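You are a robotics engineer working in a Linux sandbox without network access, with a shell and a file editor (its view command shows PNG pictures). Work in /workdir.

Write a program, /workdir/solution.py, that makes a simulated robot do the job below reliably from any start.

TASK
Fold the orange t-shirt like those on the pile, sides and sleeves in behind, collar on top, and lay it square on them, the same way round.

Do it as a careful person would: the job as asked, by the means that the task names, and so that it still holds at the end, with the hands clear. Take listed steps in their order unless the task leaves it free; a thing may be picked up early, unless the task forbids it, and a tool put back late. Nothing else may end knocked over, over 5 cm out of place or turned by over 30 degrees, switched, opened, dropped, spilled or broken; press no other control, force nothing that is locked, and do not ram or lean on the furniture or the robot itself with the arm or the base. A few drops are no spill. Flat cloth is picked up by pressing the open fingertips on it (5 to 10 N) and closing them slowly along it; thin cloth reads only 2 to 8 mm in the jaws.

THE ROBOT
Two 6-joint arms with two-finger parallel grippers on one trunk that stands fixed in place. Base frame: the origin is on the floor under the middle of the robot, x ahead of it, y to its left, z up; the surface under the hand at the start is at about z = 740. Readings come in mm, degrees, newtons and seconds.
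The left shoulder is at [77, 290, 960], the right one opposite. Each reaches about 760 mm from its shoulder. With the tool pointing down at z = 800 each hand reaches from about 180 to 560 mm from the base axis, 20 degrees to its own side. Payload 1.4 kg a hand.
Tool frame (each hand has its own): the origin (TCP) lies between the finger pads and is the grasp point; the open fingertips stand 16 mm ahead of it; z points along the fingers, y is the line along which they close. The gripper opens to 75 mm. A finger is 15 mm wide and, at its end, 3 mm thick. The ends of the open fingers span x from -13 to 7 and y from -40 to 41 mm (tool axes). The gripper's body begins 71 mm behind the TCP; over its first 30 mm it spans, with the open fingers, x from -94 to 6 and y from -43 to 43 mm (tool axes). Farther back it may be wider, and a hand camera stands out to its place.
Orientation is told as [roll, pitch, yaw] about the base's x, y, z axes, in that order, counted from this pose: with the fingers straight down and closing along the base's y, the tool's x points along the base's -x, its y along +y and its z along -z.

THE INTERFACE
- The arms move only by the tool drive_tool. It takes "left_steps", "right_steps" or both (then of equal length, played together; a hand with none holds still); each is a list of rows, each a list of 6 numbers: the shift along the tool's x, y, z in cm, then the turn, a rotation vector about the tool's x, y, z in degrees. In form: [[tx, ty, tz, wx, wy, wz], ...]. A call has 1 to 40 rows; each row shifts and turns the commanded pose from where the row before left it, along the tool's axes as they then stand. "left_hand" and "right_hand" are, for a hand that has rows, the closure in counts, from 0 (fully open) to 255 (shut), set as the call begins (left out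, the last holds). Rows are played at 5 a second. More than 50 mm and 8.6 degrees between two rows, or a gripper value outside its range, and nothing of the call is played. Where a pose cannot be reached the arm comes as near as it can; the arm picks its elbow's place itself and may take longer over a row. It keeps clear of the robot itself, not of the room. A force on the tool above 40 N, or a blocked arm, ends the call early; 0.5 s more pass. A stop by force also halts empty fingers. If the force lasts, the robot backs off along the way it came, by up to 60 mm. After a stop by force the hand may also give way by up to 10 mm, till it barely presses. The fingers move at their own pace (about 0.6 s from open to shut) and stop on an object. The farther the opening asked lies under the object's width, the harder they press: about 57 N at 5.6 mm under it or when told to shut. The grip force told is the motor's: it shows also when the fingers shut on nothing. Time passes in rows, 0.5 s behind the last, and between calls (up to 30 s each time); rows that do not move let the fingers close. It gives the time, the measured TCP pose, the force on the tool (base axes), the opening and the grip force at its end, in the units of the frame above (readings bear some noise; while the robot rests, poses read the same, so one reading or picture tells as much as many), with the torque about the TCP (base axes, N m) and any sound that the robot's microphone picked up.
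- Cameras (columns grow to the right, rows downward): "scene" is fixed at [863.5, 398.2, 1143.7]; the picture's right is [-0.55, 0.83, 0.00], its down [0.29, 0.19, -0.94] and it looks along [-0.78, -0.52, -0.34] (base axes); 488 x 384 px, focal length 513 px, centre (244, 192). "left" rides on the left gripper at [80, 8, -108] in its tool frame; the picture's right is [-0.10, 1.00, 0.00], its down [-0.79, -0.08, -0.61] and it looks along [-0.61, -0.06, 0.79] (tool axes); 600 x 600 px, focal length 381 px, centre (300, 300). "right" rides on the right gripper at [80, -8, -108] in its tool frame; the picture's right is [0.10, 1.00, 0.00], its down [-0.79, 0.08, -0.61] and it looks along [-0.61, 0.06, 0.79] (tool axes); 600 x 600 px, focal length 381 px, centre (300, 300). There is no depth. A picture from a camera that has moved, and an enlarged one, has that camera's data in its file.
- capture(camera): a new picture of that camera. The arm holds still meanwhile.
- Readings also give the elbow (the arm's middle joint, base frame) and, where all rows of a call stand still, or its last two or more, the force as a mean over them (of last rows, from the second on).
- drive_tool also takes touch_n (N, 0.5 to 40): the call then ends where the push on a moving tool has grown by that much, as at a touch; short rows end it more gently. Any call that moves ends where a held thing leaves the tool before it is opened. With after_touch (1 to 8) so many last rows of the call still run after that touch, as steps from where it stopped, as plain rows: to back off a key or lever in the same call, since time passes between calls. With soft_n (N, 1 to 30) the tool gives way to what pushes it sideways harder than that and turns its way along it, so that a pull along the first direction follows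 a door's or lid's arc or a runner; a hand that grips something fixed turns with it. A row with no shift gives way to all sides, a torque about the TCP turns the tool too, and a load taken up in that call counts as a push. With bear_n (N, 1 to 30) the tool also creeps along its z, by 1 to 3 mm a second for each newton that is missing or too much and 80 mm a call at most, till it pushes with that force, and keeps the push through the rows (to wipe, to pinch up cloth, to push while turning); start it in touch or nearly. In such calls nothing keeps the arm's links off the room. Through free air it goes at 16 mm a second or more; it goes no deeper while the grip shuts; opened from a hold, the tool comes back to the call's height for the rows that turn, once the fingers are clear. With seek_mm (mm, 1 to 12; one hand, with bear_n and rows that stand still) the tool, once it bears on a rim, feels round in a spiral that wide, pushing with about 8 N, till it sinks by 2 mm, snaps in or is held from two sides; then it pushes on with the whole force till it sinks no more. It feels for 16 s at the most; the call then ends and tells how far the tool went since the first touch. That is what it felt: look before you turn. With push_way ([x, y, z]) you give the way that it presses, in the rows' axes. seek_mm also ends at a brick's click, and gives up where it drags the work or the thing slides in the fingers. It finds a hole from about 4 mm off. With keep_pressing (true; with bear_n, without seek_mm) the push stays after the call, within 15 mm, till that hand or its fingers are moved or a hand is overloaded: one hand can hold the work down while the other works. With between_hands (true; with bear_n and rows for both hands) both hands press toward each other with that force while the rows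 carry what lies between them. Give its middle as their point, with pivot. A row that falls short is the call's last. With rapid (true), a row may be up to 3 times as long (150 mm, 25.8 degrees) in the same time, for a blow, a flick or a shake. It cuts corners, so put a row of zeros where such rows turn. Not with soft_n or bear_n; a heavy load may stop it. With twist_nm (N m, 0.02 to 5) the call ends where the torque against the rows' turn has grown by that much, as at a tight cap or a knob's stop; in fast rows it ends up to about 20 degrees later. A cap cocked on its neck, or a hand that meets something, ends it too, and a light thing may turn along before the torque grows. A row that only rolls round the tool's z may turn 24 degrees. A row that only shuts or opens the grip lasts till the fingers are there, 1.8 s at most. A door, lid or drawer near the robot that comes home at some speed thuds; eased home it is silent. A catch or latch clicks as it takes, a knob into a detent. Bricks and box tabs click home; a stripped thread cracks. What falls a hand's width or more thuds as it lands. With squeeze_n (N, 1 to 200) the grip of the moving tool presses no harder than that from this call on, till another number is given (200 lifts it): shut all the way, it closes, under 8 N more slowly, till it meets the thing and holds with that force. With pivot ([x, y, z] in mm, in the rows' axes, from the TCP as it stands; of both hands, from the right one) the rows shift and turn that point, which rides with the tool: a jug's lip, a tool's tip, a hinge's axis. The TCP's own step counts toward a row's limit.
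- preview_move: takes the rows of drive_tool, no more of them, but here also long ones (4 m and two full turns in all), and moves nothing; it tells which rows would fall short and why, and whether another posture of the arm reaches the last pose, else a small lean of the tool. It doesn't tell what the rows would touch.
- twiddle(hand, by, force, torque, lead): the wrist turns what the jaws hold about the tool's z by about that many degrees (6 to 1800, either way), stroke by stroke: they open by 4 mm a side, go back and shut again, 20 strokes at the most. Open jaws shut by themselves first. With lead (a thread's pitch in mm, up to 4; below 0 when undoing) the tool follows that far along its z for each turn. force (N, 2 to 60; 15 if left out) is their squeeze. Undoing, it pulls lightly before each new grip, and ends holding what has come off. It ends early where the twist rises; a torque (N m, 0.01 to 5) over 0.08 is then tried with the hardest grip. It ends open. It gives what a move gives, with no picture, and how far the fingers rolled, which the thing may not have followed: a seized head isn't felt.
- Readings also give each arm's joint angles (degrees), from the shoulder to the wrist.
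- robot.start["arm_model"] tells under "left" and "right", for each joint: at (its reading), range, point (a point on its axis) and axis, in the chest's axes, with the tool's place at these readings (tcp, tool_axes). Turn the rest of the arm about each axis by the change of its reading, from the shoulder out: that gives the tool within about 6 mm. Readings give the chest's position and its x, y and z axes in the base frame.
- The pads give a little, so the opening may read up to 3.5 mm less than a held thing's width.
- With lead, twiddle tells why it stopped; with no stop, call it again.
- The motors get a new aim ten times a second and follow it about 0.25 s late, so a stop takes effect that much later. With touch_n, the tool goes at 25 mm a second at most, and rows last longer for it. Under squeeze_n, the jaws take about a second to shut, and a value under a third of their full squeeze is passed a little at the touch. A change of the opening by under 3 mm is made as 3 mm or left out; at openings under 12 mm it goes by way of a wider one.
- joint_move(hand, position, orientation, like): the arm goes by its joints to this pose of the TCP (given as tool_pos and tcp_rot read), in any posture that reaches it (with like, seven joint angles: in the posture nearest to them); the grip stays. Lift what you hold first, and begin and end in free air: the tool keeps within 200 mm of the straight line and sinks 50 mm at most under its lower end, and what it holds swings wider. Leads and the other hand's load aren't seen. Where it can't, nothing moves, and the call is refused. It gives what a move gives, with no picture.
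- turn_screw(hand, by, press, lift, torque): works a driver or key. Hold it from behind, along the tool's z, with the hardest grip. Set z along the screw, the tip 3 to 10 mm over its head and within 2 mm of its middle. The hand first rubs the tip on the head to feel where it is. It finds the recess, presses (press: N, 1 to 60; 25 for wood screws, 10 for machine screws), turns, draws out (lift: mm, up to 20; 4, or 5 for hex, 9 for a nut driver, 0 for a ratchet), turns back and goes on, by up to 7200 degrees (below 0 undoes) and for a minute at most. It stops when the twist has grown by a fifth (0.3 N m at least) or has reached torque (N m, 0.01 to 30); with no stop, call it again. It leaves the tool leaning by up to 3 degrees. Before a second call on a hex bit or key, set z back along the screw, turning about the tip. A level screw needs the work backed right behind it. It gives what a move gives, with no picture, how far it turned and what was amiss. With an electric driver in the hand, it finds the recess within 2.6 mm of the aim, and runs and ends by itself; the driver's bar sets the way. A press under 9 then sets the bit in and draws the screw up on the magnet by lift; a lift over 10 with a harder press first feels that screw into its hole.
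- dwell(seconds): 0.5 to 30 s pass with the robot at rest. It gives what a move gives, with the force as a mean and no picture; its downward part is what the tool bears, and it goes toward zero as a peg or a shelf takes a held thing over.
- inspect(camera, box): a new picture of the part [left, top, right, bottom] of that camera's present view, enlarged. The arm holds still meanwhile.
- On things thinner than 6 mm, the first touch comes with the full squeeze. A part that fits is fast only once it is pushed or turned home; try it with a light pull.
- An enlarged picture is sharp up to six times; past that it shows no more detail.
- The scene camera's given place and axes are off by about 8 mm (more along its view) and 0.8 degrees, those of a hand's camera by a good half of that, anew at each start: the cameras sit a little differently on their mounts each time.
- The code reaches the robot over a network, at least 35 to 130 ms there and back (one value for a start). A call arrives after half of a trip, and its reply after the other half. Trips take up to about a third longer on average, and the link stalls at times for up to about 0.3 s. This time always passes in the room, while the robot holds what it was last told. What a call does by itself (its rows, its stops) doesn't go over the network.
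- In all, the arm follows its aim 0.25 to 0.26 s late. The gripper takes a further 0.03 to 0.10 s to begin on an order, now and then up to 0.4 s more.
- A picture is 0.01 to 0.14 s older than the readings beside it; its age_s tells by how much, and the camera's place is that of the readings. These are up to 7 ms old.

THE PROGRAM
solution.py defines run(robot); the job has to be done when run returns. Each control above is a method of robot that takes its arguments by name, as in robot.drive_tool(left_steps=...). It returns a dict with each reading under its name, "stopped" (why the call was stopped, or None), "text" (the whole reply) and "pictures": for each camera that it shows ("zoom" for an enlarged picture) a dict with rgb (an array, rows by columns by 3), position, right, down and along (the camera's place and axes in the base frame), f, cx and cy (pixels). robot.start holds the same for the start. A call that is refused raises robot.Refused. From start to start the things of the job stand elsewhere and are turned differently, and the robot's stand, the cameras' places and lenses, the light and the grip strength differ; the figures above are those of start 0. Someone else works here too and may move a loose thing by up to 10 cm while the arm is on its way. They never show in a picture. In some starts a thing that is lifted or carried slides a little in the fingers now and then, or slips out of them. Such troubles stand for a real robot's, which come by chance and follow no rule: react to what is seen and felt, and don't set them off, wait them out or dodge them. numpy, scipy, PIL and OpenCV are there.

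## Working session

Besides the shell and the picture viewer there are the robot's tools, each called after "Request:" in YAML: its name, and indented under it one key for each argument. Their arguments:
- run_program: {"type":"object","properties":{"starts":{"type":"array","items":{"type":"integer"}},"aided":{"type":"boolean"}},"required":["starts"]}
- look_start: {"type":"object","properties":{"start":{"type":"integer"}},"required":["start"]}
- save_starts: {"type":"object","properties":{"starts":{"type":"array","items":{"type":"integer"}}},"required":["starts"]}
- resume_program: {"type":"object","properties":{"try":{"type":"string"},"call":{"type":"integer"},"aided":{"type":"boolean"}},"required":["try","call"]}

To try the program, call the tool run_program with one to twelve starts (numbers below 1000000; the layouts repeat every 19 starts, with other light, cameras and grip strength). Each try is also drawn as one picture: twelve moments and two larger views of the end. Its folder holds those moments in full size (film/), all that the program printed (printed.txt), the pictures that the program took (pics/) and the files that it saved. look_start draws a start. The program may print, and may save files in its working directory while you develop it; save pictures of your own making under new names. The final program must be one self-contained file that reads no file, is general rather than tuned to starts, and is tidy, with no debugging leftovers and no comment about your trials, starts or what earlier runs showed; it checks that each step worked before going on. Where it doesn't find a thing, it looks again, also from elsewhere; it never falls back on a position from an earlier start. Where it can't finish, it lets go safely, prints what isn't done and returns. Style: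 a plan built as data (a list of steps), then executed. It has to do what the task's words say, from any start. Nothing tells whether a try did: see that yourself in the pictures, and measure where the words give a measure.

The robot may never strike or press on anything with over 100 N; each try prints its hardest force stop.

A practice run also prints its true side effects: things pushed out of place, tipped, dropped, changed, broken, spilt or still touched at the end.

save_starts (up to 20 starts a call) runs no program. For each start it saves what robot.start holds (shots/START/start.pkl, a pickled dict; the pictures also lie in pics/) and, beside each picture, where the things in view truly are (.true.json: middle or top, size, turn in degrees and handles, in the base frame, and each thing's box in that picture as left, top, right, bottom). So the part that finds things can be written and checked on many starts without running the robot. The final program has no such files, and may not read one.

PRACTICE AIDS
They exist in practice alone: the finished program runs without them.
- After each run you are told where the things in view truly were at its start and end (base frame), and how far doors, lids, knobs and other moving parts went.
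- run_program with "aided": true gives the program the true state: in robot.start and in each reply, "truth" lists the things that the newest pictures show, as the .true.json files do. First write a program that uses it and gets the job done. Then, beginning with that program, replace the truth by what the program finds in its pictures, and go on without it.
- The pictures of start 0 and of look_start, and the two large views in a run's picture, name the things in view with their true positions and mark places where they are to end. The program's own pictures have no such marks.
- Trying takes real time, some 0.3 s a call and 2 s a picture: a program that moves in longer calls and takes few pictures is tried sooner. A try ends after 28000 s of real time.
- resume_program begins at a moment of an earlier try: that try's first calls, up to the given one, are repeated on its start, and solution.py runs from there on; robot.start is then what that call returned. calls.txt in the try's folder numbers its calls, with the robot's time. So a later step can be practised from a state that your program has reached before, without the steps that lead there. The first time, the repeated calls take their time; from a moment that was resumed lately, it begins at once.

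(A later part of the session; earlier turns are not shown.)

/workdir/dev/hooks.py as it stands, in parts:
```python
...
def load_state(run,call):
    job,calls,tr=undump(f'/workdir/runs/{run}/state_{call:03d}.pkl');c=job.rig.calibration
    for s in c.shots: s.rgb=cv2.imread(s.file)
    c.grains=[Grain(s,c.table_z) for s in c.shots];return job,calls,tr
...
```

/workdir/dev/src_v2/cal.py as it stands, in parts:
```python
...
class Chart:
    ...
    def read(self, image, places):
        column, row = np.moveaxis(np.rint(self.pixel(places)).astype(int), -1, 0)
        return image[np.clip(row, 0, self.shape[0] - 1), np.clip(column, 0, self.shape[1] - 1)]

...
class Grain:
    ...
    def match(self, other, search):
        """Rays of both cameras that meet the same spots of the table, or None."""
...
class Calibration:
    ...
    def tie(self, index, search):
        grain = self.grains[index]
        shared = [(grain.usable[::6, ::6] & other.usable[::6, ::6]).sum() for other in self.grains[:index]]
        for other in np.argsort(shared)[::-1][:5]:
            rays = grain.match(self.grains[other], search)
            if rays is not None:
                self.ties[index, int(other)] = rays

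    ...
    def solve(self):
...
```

View /workdir/pics/a.png

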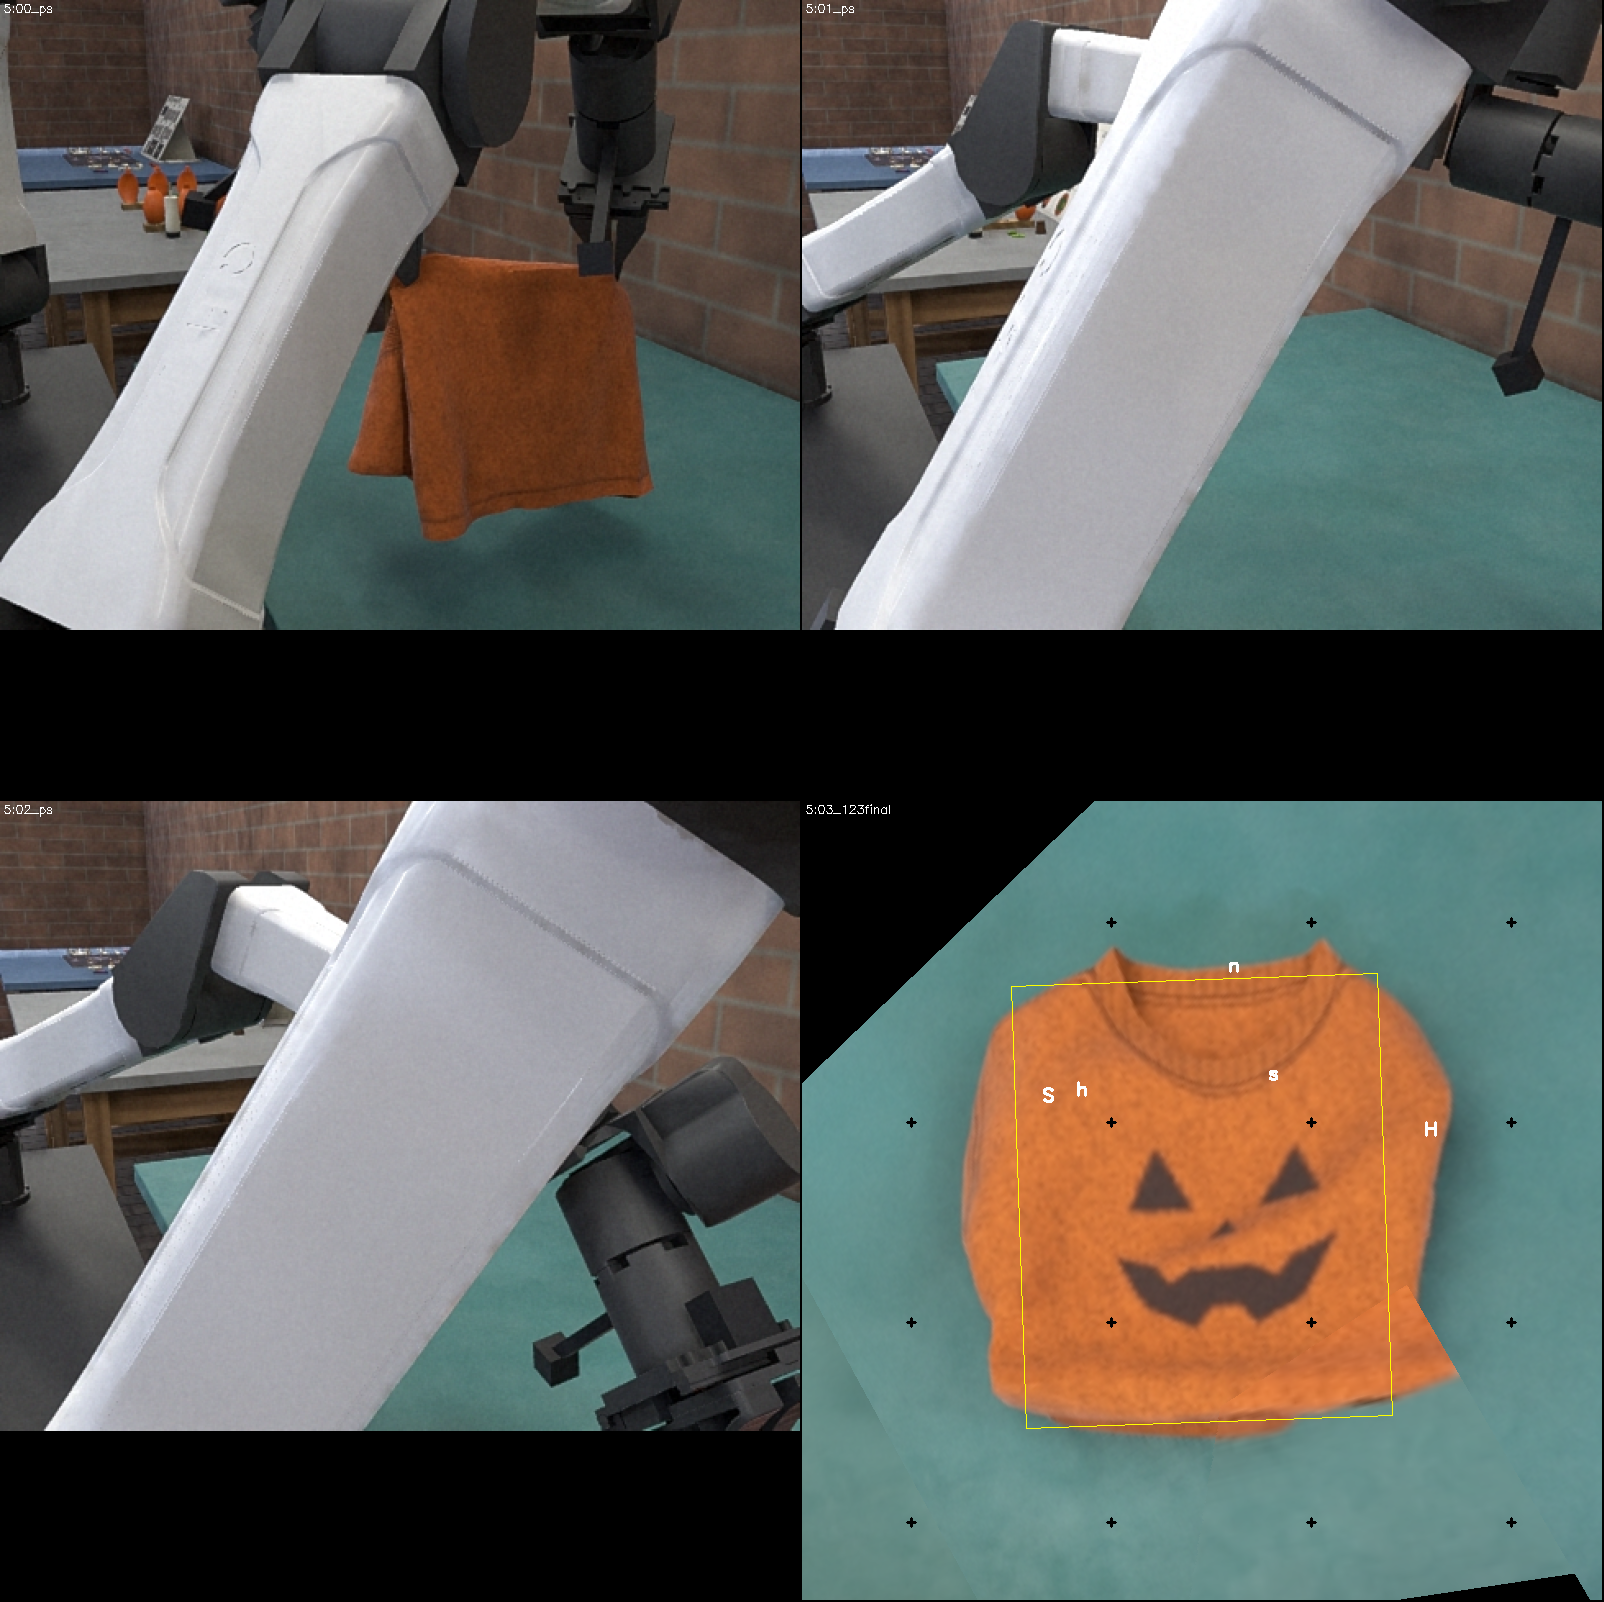

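View /workdir/runs/025_start5/film.png

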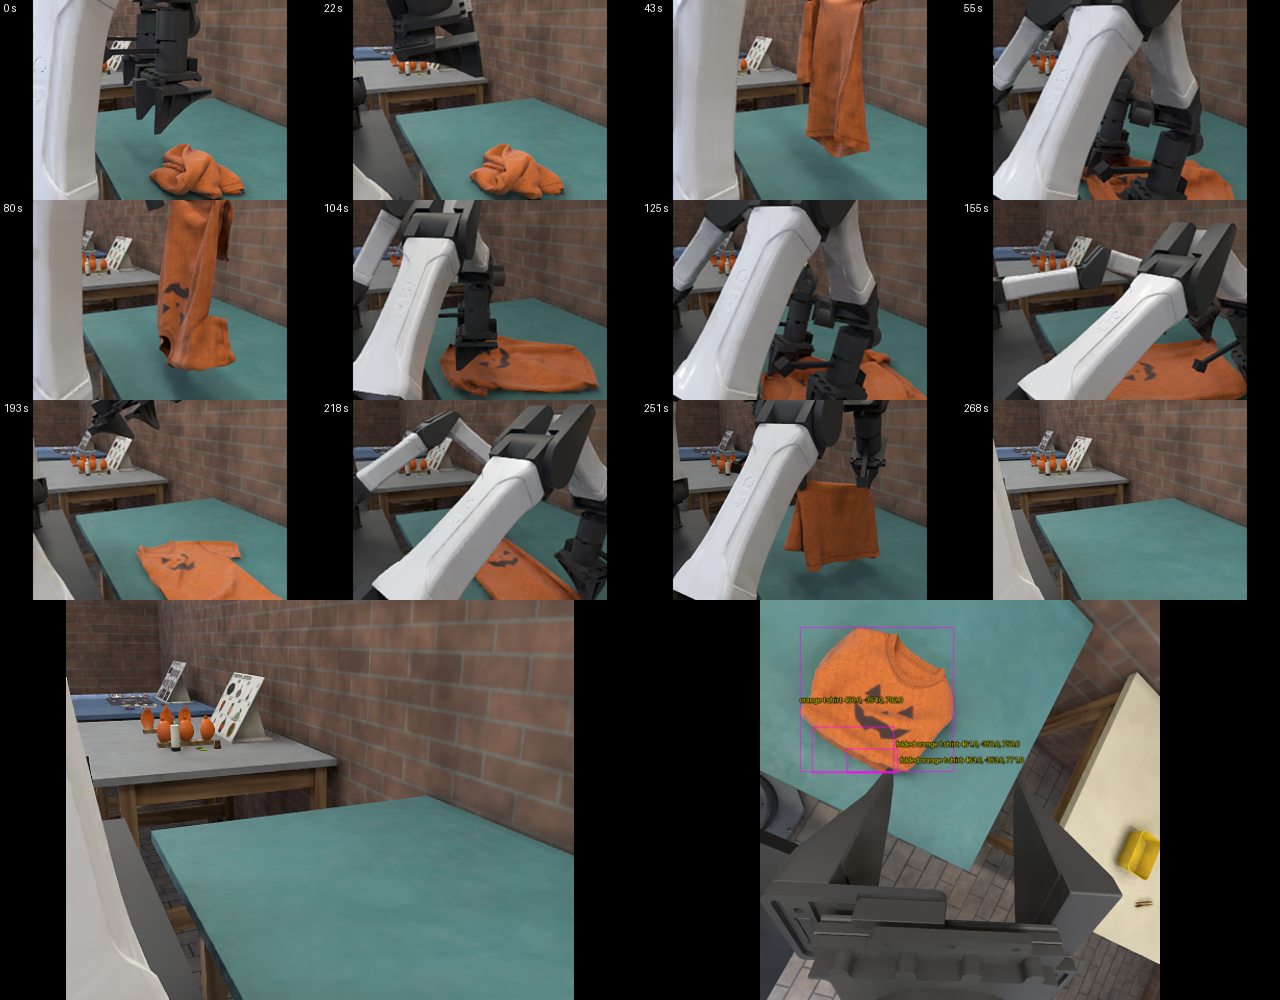

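```bash
cd /workdir; cat > dev/t12.py <<'E'
exec(open('/workdir/dev/fake.py').read().split("if __name")[0])
job,calls,tr=load_state('024_start2',105);c=job.rig.calibration
for i in (23,25): print(c.shots[i].joints,c.shots[i].position)
for srch in(10,20,36,50):
    print(srch,[(j,len(r[0])) for j in range(25) for r in [c.grains[25].match(c.grains[j],srch)] if r is not None])
c.tie(25,50);c.SHOT_SPREAD=c.SHOT_SPREAD*10;c.solve();print(c.values[-6:])
E
python3 dev/t12.py; ls runs/024_start2/pics | tail -4; cat $(ls runs/024_start2/pics/*.json | tail -1); grep -h age_s runs/024_start2/pics/*.json | grep -o '"age_s": [0-9.]*' | sort | uniq -c
```

```text
[  5.3  -0.8  77.1  74.9  46.  108.9] [ 349.1 -151.2 1304.4]
[  4.9 -13.4  69.4  75.9  47.1 103. ] [ 236.4 -156.  1380.6]
10 [(10, 7)]
20 []
36 []
50 []
[0. 0. 0. 0. 0. 0.]
130_left.json
130_left.png
131_right.json
131_right.png
{"position": [214.2, -156.9, 1397.4], "right": [0.7279, -0.0321, 0.6848], "down": [0.0824, -0.9876, -0.134], "along": [0.6806, 0.154, -0.7163], "f": 380.8, "cx": 300.0, "cy": 300.0, "age_s": 0.122}      1 "age_s": 0.09
      1 "age_s": 0.091
      3 "age_s": 0.093
      1 "age_s": 0.094
      1 "age_s": 0.095
      1 "age_s": 0.096
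      3 "age_s": 0.104
      1 "age_s": 0.105
      1 "age_s": 0.106
      3 "age_s": 0.107
      3 "age_s": 0.108
      1 "age_s": 0.11
      3 "age_s": 0.115
      1 "age_s": 0.119
      1 "age_s": 0.121
      2 "age_s": 0.122
```

```bash
cd /workdir && wc -l src/* && cat dev/mk.sh && cat src/kin.py src/cal.py
```

```text
  279 src/cal.py
  140 src/carry.py
  355 src/job.py
  178 src/kin.py
  104 src/look.py
  216 src/rig.py
  191 src/shirt.py
 1463 total
cd /workdir; cat src/kin.py src/cal.py src/rig.py src/look.py src/shirt.py src/carry.py src/job.py dev/harness.py dev/hooks.py - > solution.py
import itertools
import math

import cv2
import numpy as np
from scipy import ndimage
from scipy.spatial import cKDTree
from scipy.spatial.distance import cdist
from scipy.spatial.transform import Rotation

# ---------------------------------------------------------------- geometry (mm, degrees)

UP = np.array([0.0, 0.0, 1.0])


def norm(v):
    return np.linalg.norm(v, axis=-1)


def unit(v):
    v = np.asarray(v, float)
    return v / np.maximum(norm(v), 1e-9)[..., None]


def dot(a, b):
    return (a * b).sum(-1)


def wrap(angle, period=360.0):
    return (angle + period / 2) % period - period / 2


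def heading(v):
    v = np.asarray(v, float)
    return np.degrees(np.arctan2(v[..., 1], v[..., 0]))


def way(angle):
    return np.stack([np.cos(np.radians(angle)), np.sin(np.radians(angle))], -1)


def across(v):
    return np.stack([-v[..., 1], v[..., 0]], -1)


def at_height(xy, z):
    xy = np.asarray(xy, float)[..., :2]
    return np.concatenate([xy, (np.zeros(xy.shape[:-1]) + z)[..., None]], -1)


def turn(vector):
    return Rotation.from_rotvec(np.asarray(vector, float), degrees=True).as_matrix()


def turn_of(matrix):
    return Rotation.from_matrix(matrix).as_rotvec(degrees=True)


def grid(*axes):
    return np.stack(np.meshgrid(*axes, indexing="ij"), -1).reshape(-1, len(axes)).astype(float)


def disc(radius):
    size = 2 * int(round(radius)) + 1
    return cv2.getStructuringElement(cv2.MORPH_ELLIPSE, (size, size))


def blur(image, sigma):
    return cv2.GaussianBlur(np.asarray(image, np.float32), (0, 0), sigma)


# ---------------------------------------------------------------- the arms

HANDS = ("left", "right")
SIDE = {"left": 1.0, "right": -1.0}
OTHER = {"left": "right", "right": "left"}
BASE = {hand: np.array([60.0, 300.0 * SIDE[hand], 960.0]) for hand in HANDS}
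DOWN = np.diag([-1.0, 1.0, -1.0])
LOW = np.array([-148.0, -60.0, 24.0, -88.0, 12.0, -118.0])
HIGH = np.array([173.0, 118.0, 165.0, 88.0, 168.0, 118.0])
UPPER_ARM, FOREARM, FOREARM_KINK, WRIST = 264.0, 252.2, 13.76, 74.0
TCP = np.array([43.9, 0.0, 166.3])            # from the wrist's centre, in tool axes
TIP = TCP + [3.0, 0.0, 16.0]                  # between the fingertips
LENS = TCP + [80.0, 0.0, -108.0]
FULL_OPENING = 75.0


def attitude(yaw, lean, roll=0.0):
    """Tool axes: fingers down, rolled about themselves, leaned forward, then turned by yaw."""
    angles = np.stack(np.broadcast_arrays(yaw, -np.asarray(lean, float), roll), -1)
    matrix = Rotation.from_euler("ZYZ", angles.reshape(-1, 3), degrees=True).as_matrix()
    return (matrix @ DOWN).reshape(angles.shape[:-1] + (3, 3))


def links(hand, joints):
    """Shoulder, elbow, wrist joint, wrist centre and tool axes."""
    side = SIDE[hand]
    q = np.moveaxis(np.radians(joints), -1, 0)[..., None]
    out = np.concatenate([np.cos(q[0]), -side * np.sin(q[0]), 0 * q[0]], -1)

    def along(angle):
        return np.sin(angle) * out + np.cos(angle) * UP

    pitch = q[1] + q[2] + q[3]
    shoulder = BASE[hand] + 20.0 * out
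    elbow = shoulder + UPPER_ARM * along(q[1])
    wrist = elbow + FOREARM * along(q[1] + q[2] - math.radians(FOREARM_KINK))
    swing = side * (q[4] - math.pi / 2)
    z = np.cos(swing) * along(pitch) + np.sin(swing) * np.cross(UP, out)
    back = -along(pitch - math.pi / 2)
    x = np.cos(q[5]) * back - side * np.sin(q[5]) * np.cross(z, back)
    return shoulder, elbow, wrist, wrist + WRIST * along(pitch), np.stack([x, np.cross(z, x), z], -1)


def pose_of(hand, joints, point=TIP):
    *_, centre, axes = links(hand, joints)
    return centre + axes @ point, axes


def joints_for(hand, place, axes, point=TIP):
    """Joint angles for a pose; out of reach the elbow comes out beyond its range."""
    side = SIDE[hand]
    w = place - axes @ point - BASE[hand]
    out = unit(w * [1.0, 1.0, 0.0])
    x, z = axes[..., 0], axes[..., 2]
    pitch = np.arctan2(dot(z, out), z[..., 2]) % (2 * math.pi)
    swing = np.arcsin(np.clip(dot(z, np.cross(UP, out)), -1, 1))
    back = np.cos(pitch)[..., None] * out - np.sin(pitch)[..., None] * UP
    roll = np.arctan2(dot(np.cross(back, x), z), dot(back, x))
    u, v = dot(w, out) - 20.0 - WRIST * np.sin(pitch), w[..., 2] - WRIST * np.cos(pitch)
    bend = np.arccos(np.clip((u * u + v * v - UPPER_ARM ** 2 - FOREARM ** 2) / (2 * UPPER_ARM * FOREARM), -1, 1))
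    lift = np.arctan2(u, v) - np.arctan2(FOREARM * np.sin(bend), UPPER_ARM + FOREARM * np.cos(bend))
    bend = bend + math.radians(FOREARM_KINK)
    return np.degrees(np.stack([-side * np.arctan2(out[..., 1], out[..., 0]), lift, bend, pitch - lift - bend,
                                math.pi / 2 + side * swing, -side * roll], -1))


def slack(joints):
    return np.minimum(joints - LOW, HIGH - joints).min(-1)


HAND_BALLS = np.array([[0, 0, 0, 42], [0, 0, 50, 36], [0, 0, 90, 48], [25, 35, 100, 26], [25, -35, 100, 26],
                       [-25, 35, 100, 26], [-25, -35, 100, 26], [35, 15, 135, 24], [35, -15, 135, 24],
                       [44, 0, 165, 20], [75, 0, 50, 14], [130, 0, 50, 24]], float)
BALL_RADII = np.r_[[42.0] * 4, [40.0] * 4, HAND_BALLS[:, 3]]


def balls(hand, joints):
    """Centres of spheres (BALL_RADII) that wrap the arm, the gripper and its camera."""
    shoulder, elbow, wrist, centre, axes = links(hand, joints)
    arm = [a + (b - a) * k for a, b in ((shoulder, elbow), (elbow, wrist)) for k in (0.25, 0.5, 0.75, 1.0)]
    tool = centre[..., None, :] + np.einsum("...ij,kj->...ki", axes, HAND_BALLS[:, :3])
    return np.concatenate([np.stack(arm, -2), tool], -2)


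def arms_gap(joints):
    a, b = (balls(hand, joints[hand]) for hand in HANDS)
    return (norm(a[..., :, None, :] - b[..., None, :, :]) - BALL_RADII[:, None] - BALL_RADII).min((-1, -2))


def trunk_distance(points):
    """Distance from the beam that carries the arms and from the post on it."""
    beam = norm(np.maximum(np.abs(points - [10.0, 0.0, 860.0]) - [135.0, 385.0, 35.0], 0))
    return np.minimum(beam, norm(points[..., :2]) - 45.0)


def trunk_gap(hand, joints):
    return (trunk_distance(balls(hand, joints)) - BALL_RADII)[..., 6:].min(-1)


def outward(hand, place):
    return heading(np.asarray(place)[..., :2] - BASE[hand][:2])


def distance(hand, place):
    return norm(np.asarray(place)[..., :2] - BASE[hand][:2])


# ---------------------------------------------------------------- pictures and self-calibration

TABLE_Z = 740.0
GRIPPER_IN_VIEW = np.array([[0, 600], [0, 395], [150, 228], [238, 228], [238, 405], [355, 405], [355, 228],
                            [450, 228], [600, 395], [600, 600]])
FINGER_ENDS = np.array([[5.5, -39.3, 16.0], [5.5, 39.3, 16.0]]) + TCP


def colours(rgb):
    """Masks of orange cloth and of the green table top."""
    r, g, b = cv2.split(blur(rgb, 0.8))
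    return (r > 1.4 * g) & (r > 2.0 * b) & (r > 35), (g > 1.15 * r + 3) & (g > 0.8 * b) & (g > 25)


def find_fingertips(rgb):
    cloth, table = colours(rgb)
    found = {}
    for finger, left in enumerate((140, 350)):
        other = (~(cloth | table))[215:315, left:left + 110].astype(np.uint8)
        other = cv2.morphologyEx(other, cv2.MORPH_OPEN, np.ones((3, 3), np.uint8))
        rows, columns = np.nonzero(other)
        if not len(rows) or not 10 < rows.min() < 78:
            continue
        top = rows.min()
        if all(4 < other[top + k].sum() < 14 + k for k in (6, 12, 20)) and np.ptp(columns[rows < top + 20]) < 34:
            found[finger] = np.array([left + columns[rows < top + 5].mean() + 0.5, 215.0 + top])
    return found


class Chart:
    """A raster over a level rectangle: rows run toward the robot, columns to its right."""

    def __init__(self, low, high, step):
        self.high, self.step = np.asarray(high, float), step
        self.shape = tuple(int(n) for n in (self.high - low) / step)

    def places(self):
        return self.high - np.moveaxis(np.indices(self.shape, np.float32), 0, -1) * self.step

    def place(self, pixels):
        return self.high - np.asarray(pixels, float)[..., ::-1] * self.step

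    def pixel(self, places):
        return ((self.high - np.asarray(places, float)[..., :2]) / self.step)[..., ::-1]

    def read(self, image, places):
        column, row = np.moveaxis(np.rint(self.pixel(places)).astype(int), -1, 0)
        return image[np.clip(row, 0, self.shape[0] - 1), np.clip(column, 0, self.shape[1] - 1)]

    def fill(self, polygon):
        corners = np.rint(self.pixel(polygon) * 8).astype(np.int32)
        return cv2.fillPoly(np.zeros(self.shape, np.uint8), [corners], 1, shift=3) > 0


TABLE_CHART = Chart((-100, -950), (1100, 950), 2.5)


def gravity_load(hand, joints):
    """Rough torque of the arm's own weight on each joint (N m)."""
    nudged = joints + np.r_[np.eye(6), -np.eye(6)] * 0.5
    _, elbow, wrist, centre, axes = links(hand, nudged)
    energy = 9.81e-3 * (1.1 * elbow[:, 2] + wrist[:, 2] + (centre + axes @ [9.0, 0.0, 56.0])[:, 2])
    return (energy[:6] - energy[6:]) / math.radians(1)


def error_terms(hand, joints):
    """Linear map from zero offsets, sag and play to the error of each joint's reading."""
    load = gravity_load(hand, joints)
    return np.hstack([np.eye(6), -np.diag(load), -np.diag(np.tanh(load / 0.06))])


class Shot:
    """A hand camera's picture, with the best known place of the camera."""

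    def __init__(self, hand, picture, joints):
        self.hand, self.joints, self.rgb = hand, joints, np.asarray(picture["rgb"], np.uint8)
        self.focal, self.centre = picture["f"], np.array([picture["cx"], picture["cy"]])
        self.position = np.array(picture["position"], float)
        self.axes = np.column_stack([picture["right"], picture["down"], picture["along"]])
        wrist, tool = pose_of(hand, joints, np.zeros(3))
        self.mount = tool.T @ (self.position - wrist), tool.T @ self.axes
        self.terms = error_terms(hand, joints)
        self.clear = cv2.fillPoly(np.ones(self.rgb.shape[:2], np.uint8), [GRIPPER_IN_VIEW], 0)

    def camera(self, errors):
        """The camera's place and axes, given errors of the joints (6) and of its mount (6)."""
        wrist, tool = pose_of(self.hand, self.joints + errors[..., :6], np.zeros(3))
        position = wrist + np.einsum("...ij,...j->...i", tool, self.mount[0] + errors[..., 6:9])
        return position, tool @ self.mount[1] @ turn(errors[..., 9:12])

    def pixel(self, points):
        v = (points - self.position) @ self.axes
        return v[..., :2] / np.maximum(v[..., 2:], 1.0) * self.focal + self.centre

    def rays(self, pixels):
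        return at_height((pixels - self.centre) / self.focal, 1.0)

    def place(self, pixels, z):
        v = self.rays(pixels) @ self.axes.T
        return self.position[:2] + v[..., :2] * (z - self.position[2]) / np.minimum(v[..., 2:], -1e-3)

    def laid_on(self, chart, z, *images):
        """The images as they would lie on a level plane at that height."""
        frame = np.column_stack([[0, -chart.step, 0], [-chart.step, 0, 0], at_height(chart.high, z) - self.position])
        lens = np.array([[self.focal, 0, self.centre[0] - 0.5], [0, self.focal, self.centre[1] - 0.5], [0, 0, 1]])
        return [cv2.warpPerspective(image, lens @ self.axes.T @ frame, chart.shape[::-1],
                                    flags=cv2.INTER_LINEAR | cv2.WARP_INVERSE_MAP) for image in images]

    def hide_balls(self, centres, radii):
        depths = (centres - self.position) @ self.axes[:, 2]
        sizes = self.focal * radii * norm(centres - self.position) / np.maximum(depths, 1.0) ** 2
        for pixel, size, depth in zip(self.pixel(centres), sizes, depths):
            if depth > 60 and np.abs(pixel - self.centre).max() < 1.2 * self.focal:
                cv2.circle(self.clear, tuple(pixel.astype(int).tolist()), int(size), 0, -1)

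    def silhouette(self, corners):
        hull = cv2.convexHull(np.clip(self.pixel(corners), -9000, 9000).astype(np.int32))
        return cv2.fillPoly(np.zeros_like(self.clear), [hull], 1) > 0

    def steepness(self):
        """For each pixel, how squarely it looks down; zero on the robot and toward the horizon."""
        size = self.rgb.shape[1::-1]
        pixels = np.stack(np.meshgrid(*(np.arange(5, n, 10) for n in size)), -1)
        down = cv2.resize((-unit(self.rays(pixels)) @ self.axes[2]).astype(np.float32), size)
        return down * (down > 0.3) * self.clear


class Grain:
    """The mottle of the table top in one shot, seen from above."""
    PATCH = 16

    def __init__(self, shot, z):
        self.position, self.axes = shot.position, shot.axes
        table = cv2.erode((colours(shot.rgb)[1] & (shot.steepness() > 0.4)).astype(np.uint8), disc(4))
        fineness = (shot.position[2] - z) / shot.focal / TABLE_CHART.step
        light = blur(np.log(shot.rgb.sum(2, dtype=np.float32) + 10), max(0.4, 0.5 / fineness))
        light, table = shot.laid_on(TABLE_CHART, z, light, table.astype(np.float32))
        table = (table > 0.99).astype(np.float32)

        def mean(image, sigma):
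            return blur(image * table, sigma) / np.maximum(blur(table, sigma), 1e-3)

        mottle = mean(light, 1.0) - mean(light, 3.0)
        table = cv2.erode(table, disc(3))
        self.mottle = mottle * table / (np.sqrt(mean(mottle ** 2, 6.0)) + 1e-3)
        self.usable = cv2.blur(table, (2 * self.PATCH,) * 2) > 0.75
        self.z = z

    def rays(self, pixels):
        v = (at_height(TABLE_CHART.place(pixels), self.z) - self.position) @ self.axes
        return v / v[:, 2:]

    def match(self, other, search):
        """Rays of both cameras that meet the same spots of the table, or None."""
        half, edge = self.PATCH, self.PATCH + search
        spots = np.argwhere((self.usable & other.usable)[edge:-edge - 1:18, edge:-edge - 1:18]) * 18 + edge
        pairs = []
        for row, column in spots[::len(spots) // 70 + 1]:
            score = cv2.matchTemplate(other.mottle[row - edge:row + edge + 1, column - edge:column + edge + 1],
                                      self.mottle[row - half:row + half + 1, column - half:column + half + 1],
                                      cv2.TM_CCORR) / (2 * half + 1) ** 2
            y, x = np.unravel_index(score.argmax(), score.shape)
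            if 0 < y < 2 * search and 0 < x < 2 * search and score[y, x] > 0.15:
                dx, dy = ((a - c) / (2 * (a - 2 * b + c)) for a, b, c in (score[y, x - 1:x + 2], score[y - 1:y + 2, x]))
                pairs.append([[column, row], [column + x + dx - search, row + y + dy - search]])
        if len(pairs) < 7:
            return None
        here, there = (np.ascontiguousarray(p) for p in np.moveaxis(np.array(pairs, np.float32), 1, 0))
        fit, good = cv2.estimateAffine2D(here, there, ransacReprojThreshold=1.6)
        if fit is None or good.sum() < max(7, 0.3 * len(pairs)) or np.abs(fit[:, :2] - np.eye(2)).max() > 0.2:
            return None
        good = good[:, 0] > 0
        return self.rays(here[good]), other.rays(there[good])


class Calibration:
    """Finds the errors of the joint readings and camera mounts from overlapping views of the table."""
    HAND_SPREAD = np.r_[[1.3, 0.7, 1.3, 2.5, 1.7, 2.8], [0, 0.06, 0.1, 0.5, 0.4, 0], [0, 0, 0, 0.3, 0.3, 0.2],
                        [3.5] * 3, [0.4] * 3]
    SHOT_SPREAD = np.array([0.2, 0.12, 0.12, 0.15, 0.25, 0.2])
    SHARED = 2 * len(HAND_SPREAD) + 1

    def __init__(self):
        self.shots, self.grains, self.ties = [], [], {}
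        self.fingertips = {(hand, finger): [] for hand in HANDS for finger in (0, 1)}
        self.values = np.zeros(self.SHARED)

    @property
    def table_z(self):
        return TABLE_Z + self.values[0]

    def part(self, hand):
        first = 1 + HANDS.index(hand) * len(self.HAND_SPREAD)
        return np.arange(first, first + len(self.HAND_SPREAD))

    def joint_error(self, hand, joints):
        return error_terms(hand, joints) @ self.values[self.part(hand)[:18]]

    def chain(self, index):
        """Linear map from all unknowns to one shot's joint errors, mount errors and table height."""
        shot = self.shots[index]
        part = self.part(shot.hand)
        chain = np.zeros((13, len(self.values)))
        chain[:6, part[:18]] = shot.terms
        chain[6:12, part[18:]] = chain[:6, self.SHARED + 6 * index:self.SHARED + 6 * index + 6] = np.eye(6)
        chain[12, 0] = 1.0
        return chain

    def add(self, shot, fingers_open):
        self.shots.append(shot)
        self.values = np.r_[self.values, np.zeros(6)]
        index = len(self.shots) - 1
        shot.position, shot.axes = shot.camera(self.chain(index) @ self.values)
        self.grains.append(Grain(shot, self.table_z))
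        if fingers_open:
            for finger, pixel in find_fingertips(shot.rgb).items():
                self.fingertips[shot.hand, finger].append(pixel)
        self.tie(index, 10 if self.settled(shot.hand) else 36)
        self.solve()

    def settled(self, hand):
        return len({i for pair in self.ties for i in pair if self.shots[i].hand == hand}) >= 5

    def tie(self, index, search):
        grain = self.grains[index]
        shared = [(grain.usable[::6, ::6] & other.usable[::6, ::6]).sum() for other in self.grains[:index]]
        for other in np.argsort(shared)[::-1][:5]:
            rays = grain.match(self.grains[other], search)
            if rays is not None:
                self.ties[index, int(other)] = rays

    def refine(self):
        self.grains = [Grain(shot, self.table_z) for shot in self.shots]
        self.ties = {}
        for index in range(1, len(self.shots)):
            self.tie(index, 12)
        self.solve()

    def solve(self):
        spread = np.r_[2.0, self.HAND_SPREAD, self.HAND_SPREAD, np.tile(self.SHOT_SPREAD, len(self.shots))]
        prior = 1.0 / np.maximum(spread, 1e-4) ** 2
        chains = [self.chain(index) for index in range(len(self.shots))]
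        nudges = np.r_[np.zeros((1, 13)), np.eye(13) * 0.01]
        for tolerance in (40.0, 12.0, 4.0, 2.5):
            errors = [chain @ self.values + nudges for chain in chains]
            cameras = [shot.camera(e) for shot, e in zip(self.shots, errors)]
            normal, slope = np.diag(prior), prior * self.values

            def on_table(index, rays):
                position, axes = cameras[index]
                v = rays @ axes.transpose(0, 2, 1)
                drop = TABLE_Z + errors[index][:, 12] - position[:, 2]
                spots = (position[:, None, :2] + v[..., :2] * drop[:, None, None] / v[..., 2:]).reshape(14, -1)
                return spots[0], (spots[1:] - spots[0]).T / 0.01

            for (a, b), (rays_a, rays_b) in self.ties.items():
                (spots_a, slopes_a), (spots_b, slopes_b) = on_table(a, rays_a), on_table(b, rays_b)
                miss = spots_a - spots_b
                weight = np.repeat(0.25 / (1 + (norm(miss.reshape(-1, 2)) / tolerance) ** 2), 2)
                slopes, chain = np.hstack([slopes_a, -slopes_b]), np.vstack([chains[a], chains[b]])
                used = np.flatnonzero(chain.any(0))
                slopes = slopes @ chain[:, used]
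                normal[np.ix_(used, used)] += slopes.T @ (slopes * weight[:, None])
                slope[used] += slopes.T @ (weight * miss)
            for (hand, finger), pixels in self.fingertips.items():
                if pixels:
                    index = next(i for i, shot in enumerate(self.shots) if shot.hand == hand)
                    shot, e = self.shots[index], errors[index]
                    v = np.einsum("ki,kij->kj", FINGER_ENDS[finger] - shot.mount[0] - e[:, 6:9],
                                  shot.mount[1] @ turn(e[:, 9:12]))
                    seen = v[:, :2] / v[:, 2:] * shot.focal + shot.centre
                    slopes = (seen[1:] - seen[0]).T / 0.01 @ chains[index]
                    normal += slopes.T @ slopes / 4.0
                    slope += slopes.T @ (seen[0] - np.median(pixels, 0)) / 4.0
            self.values -= np.linalg.solve(normal, slope)
        for shot, chain in zip(self.shots, chains):
            shot.position, shot.axes = shot.camera(chain @ self.values)
```

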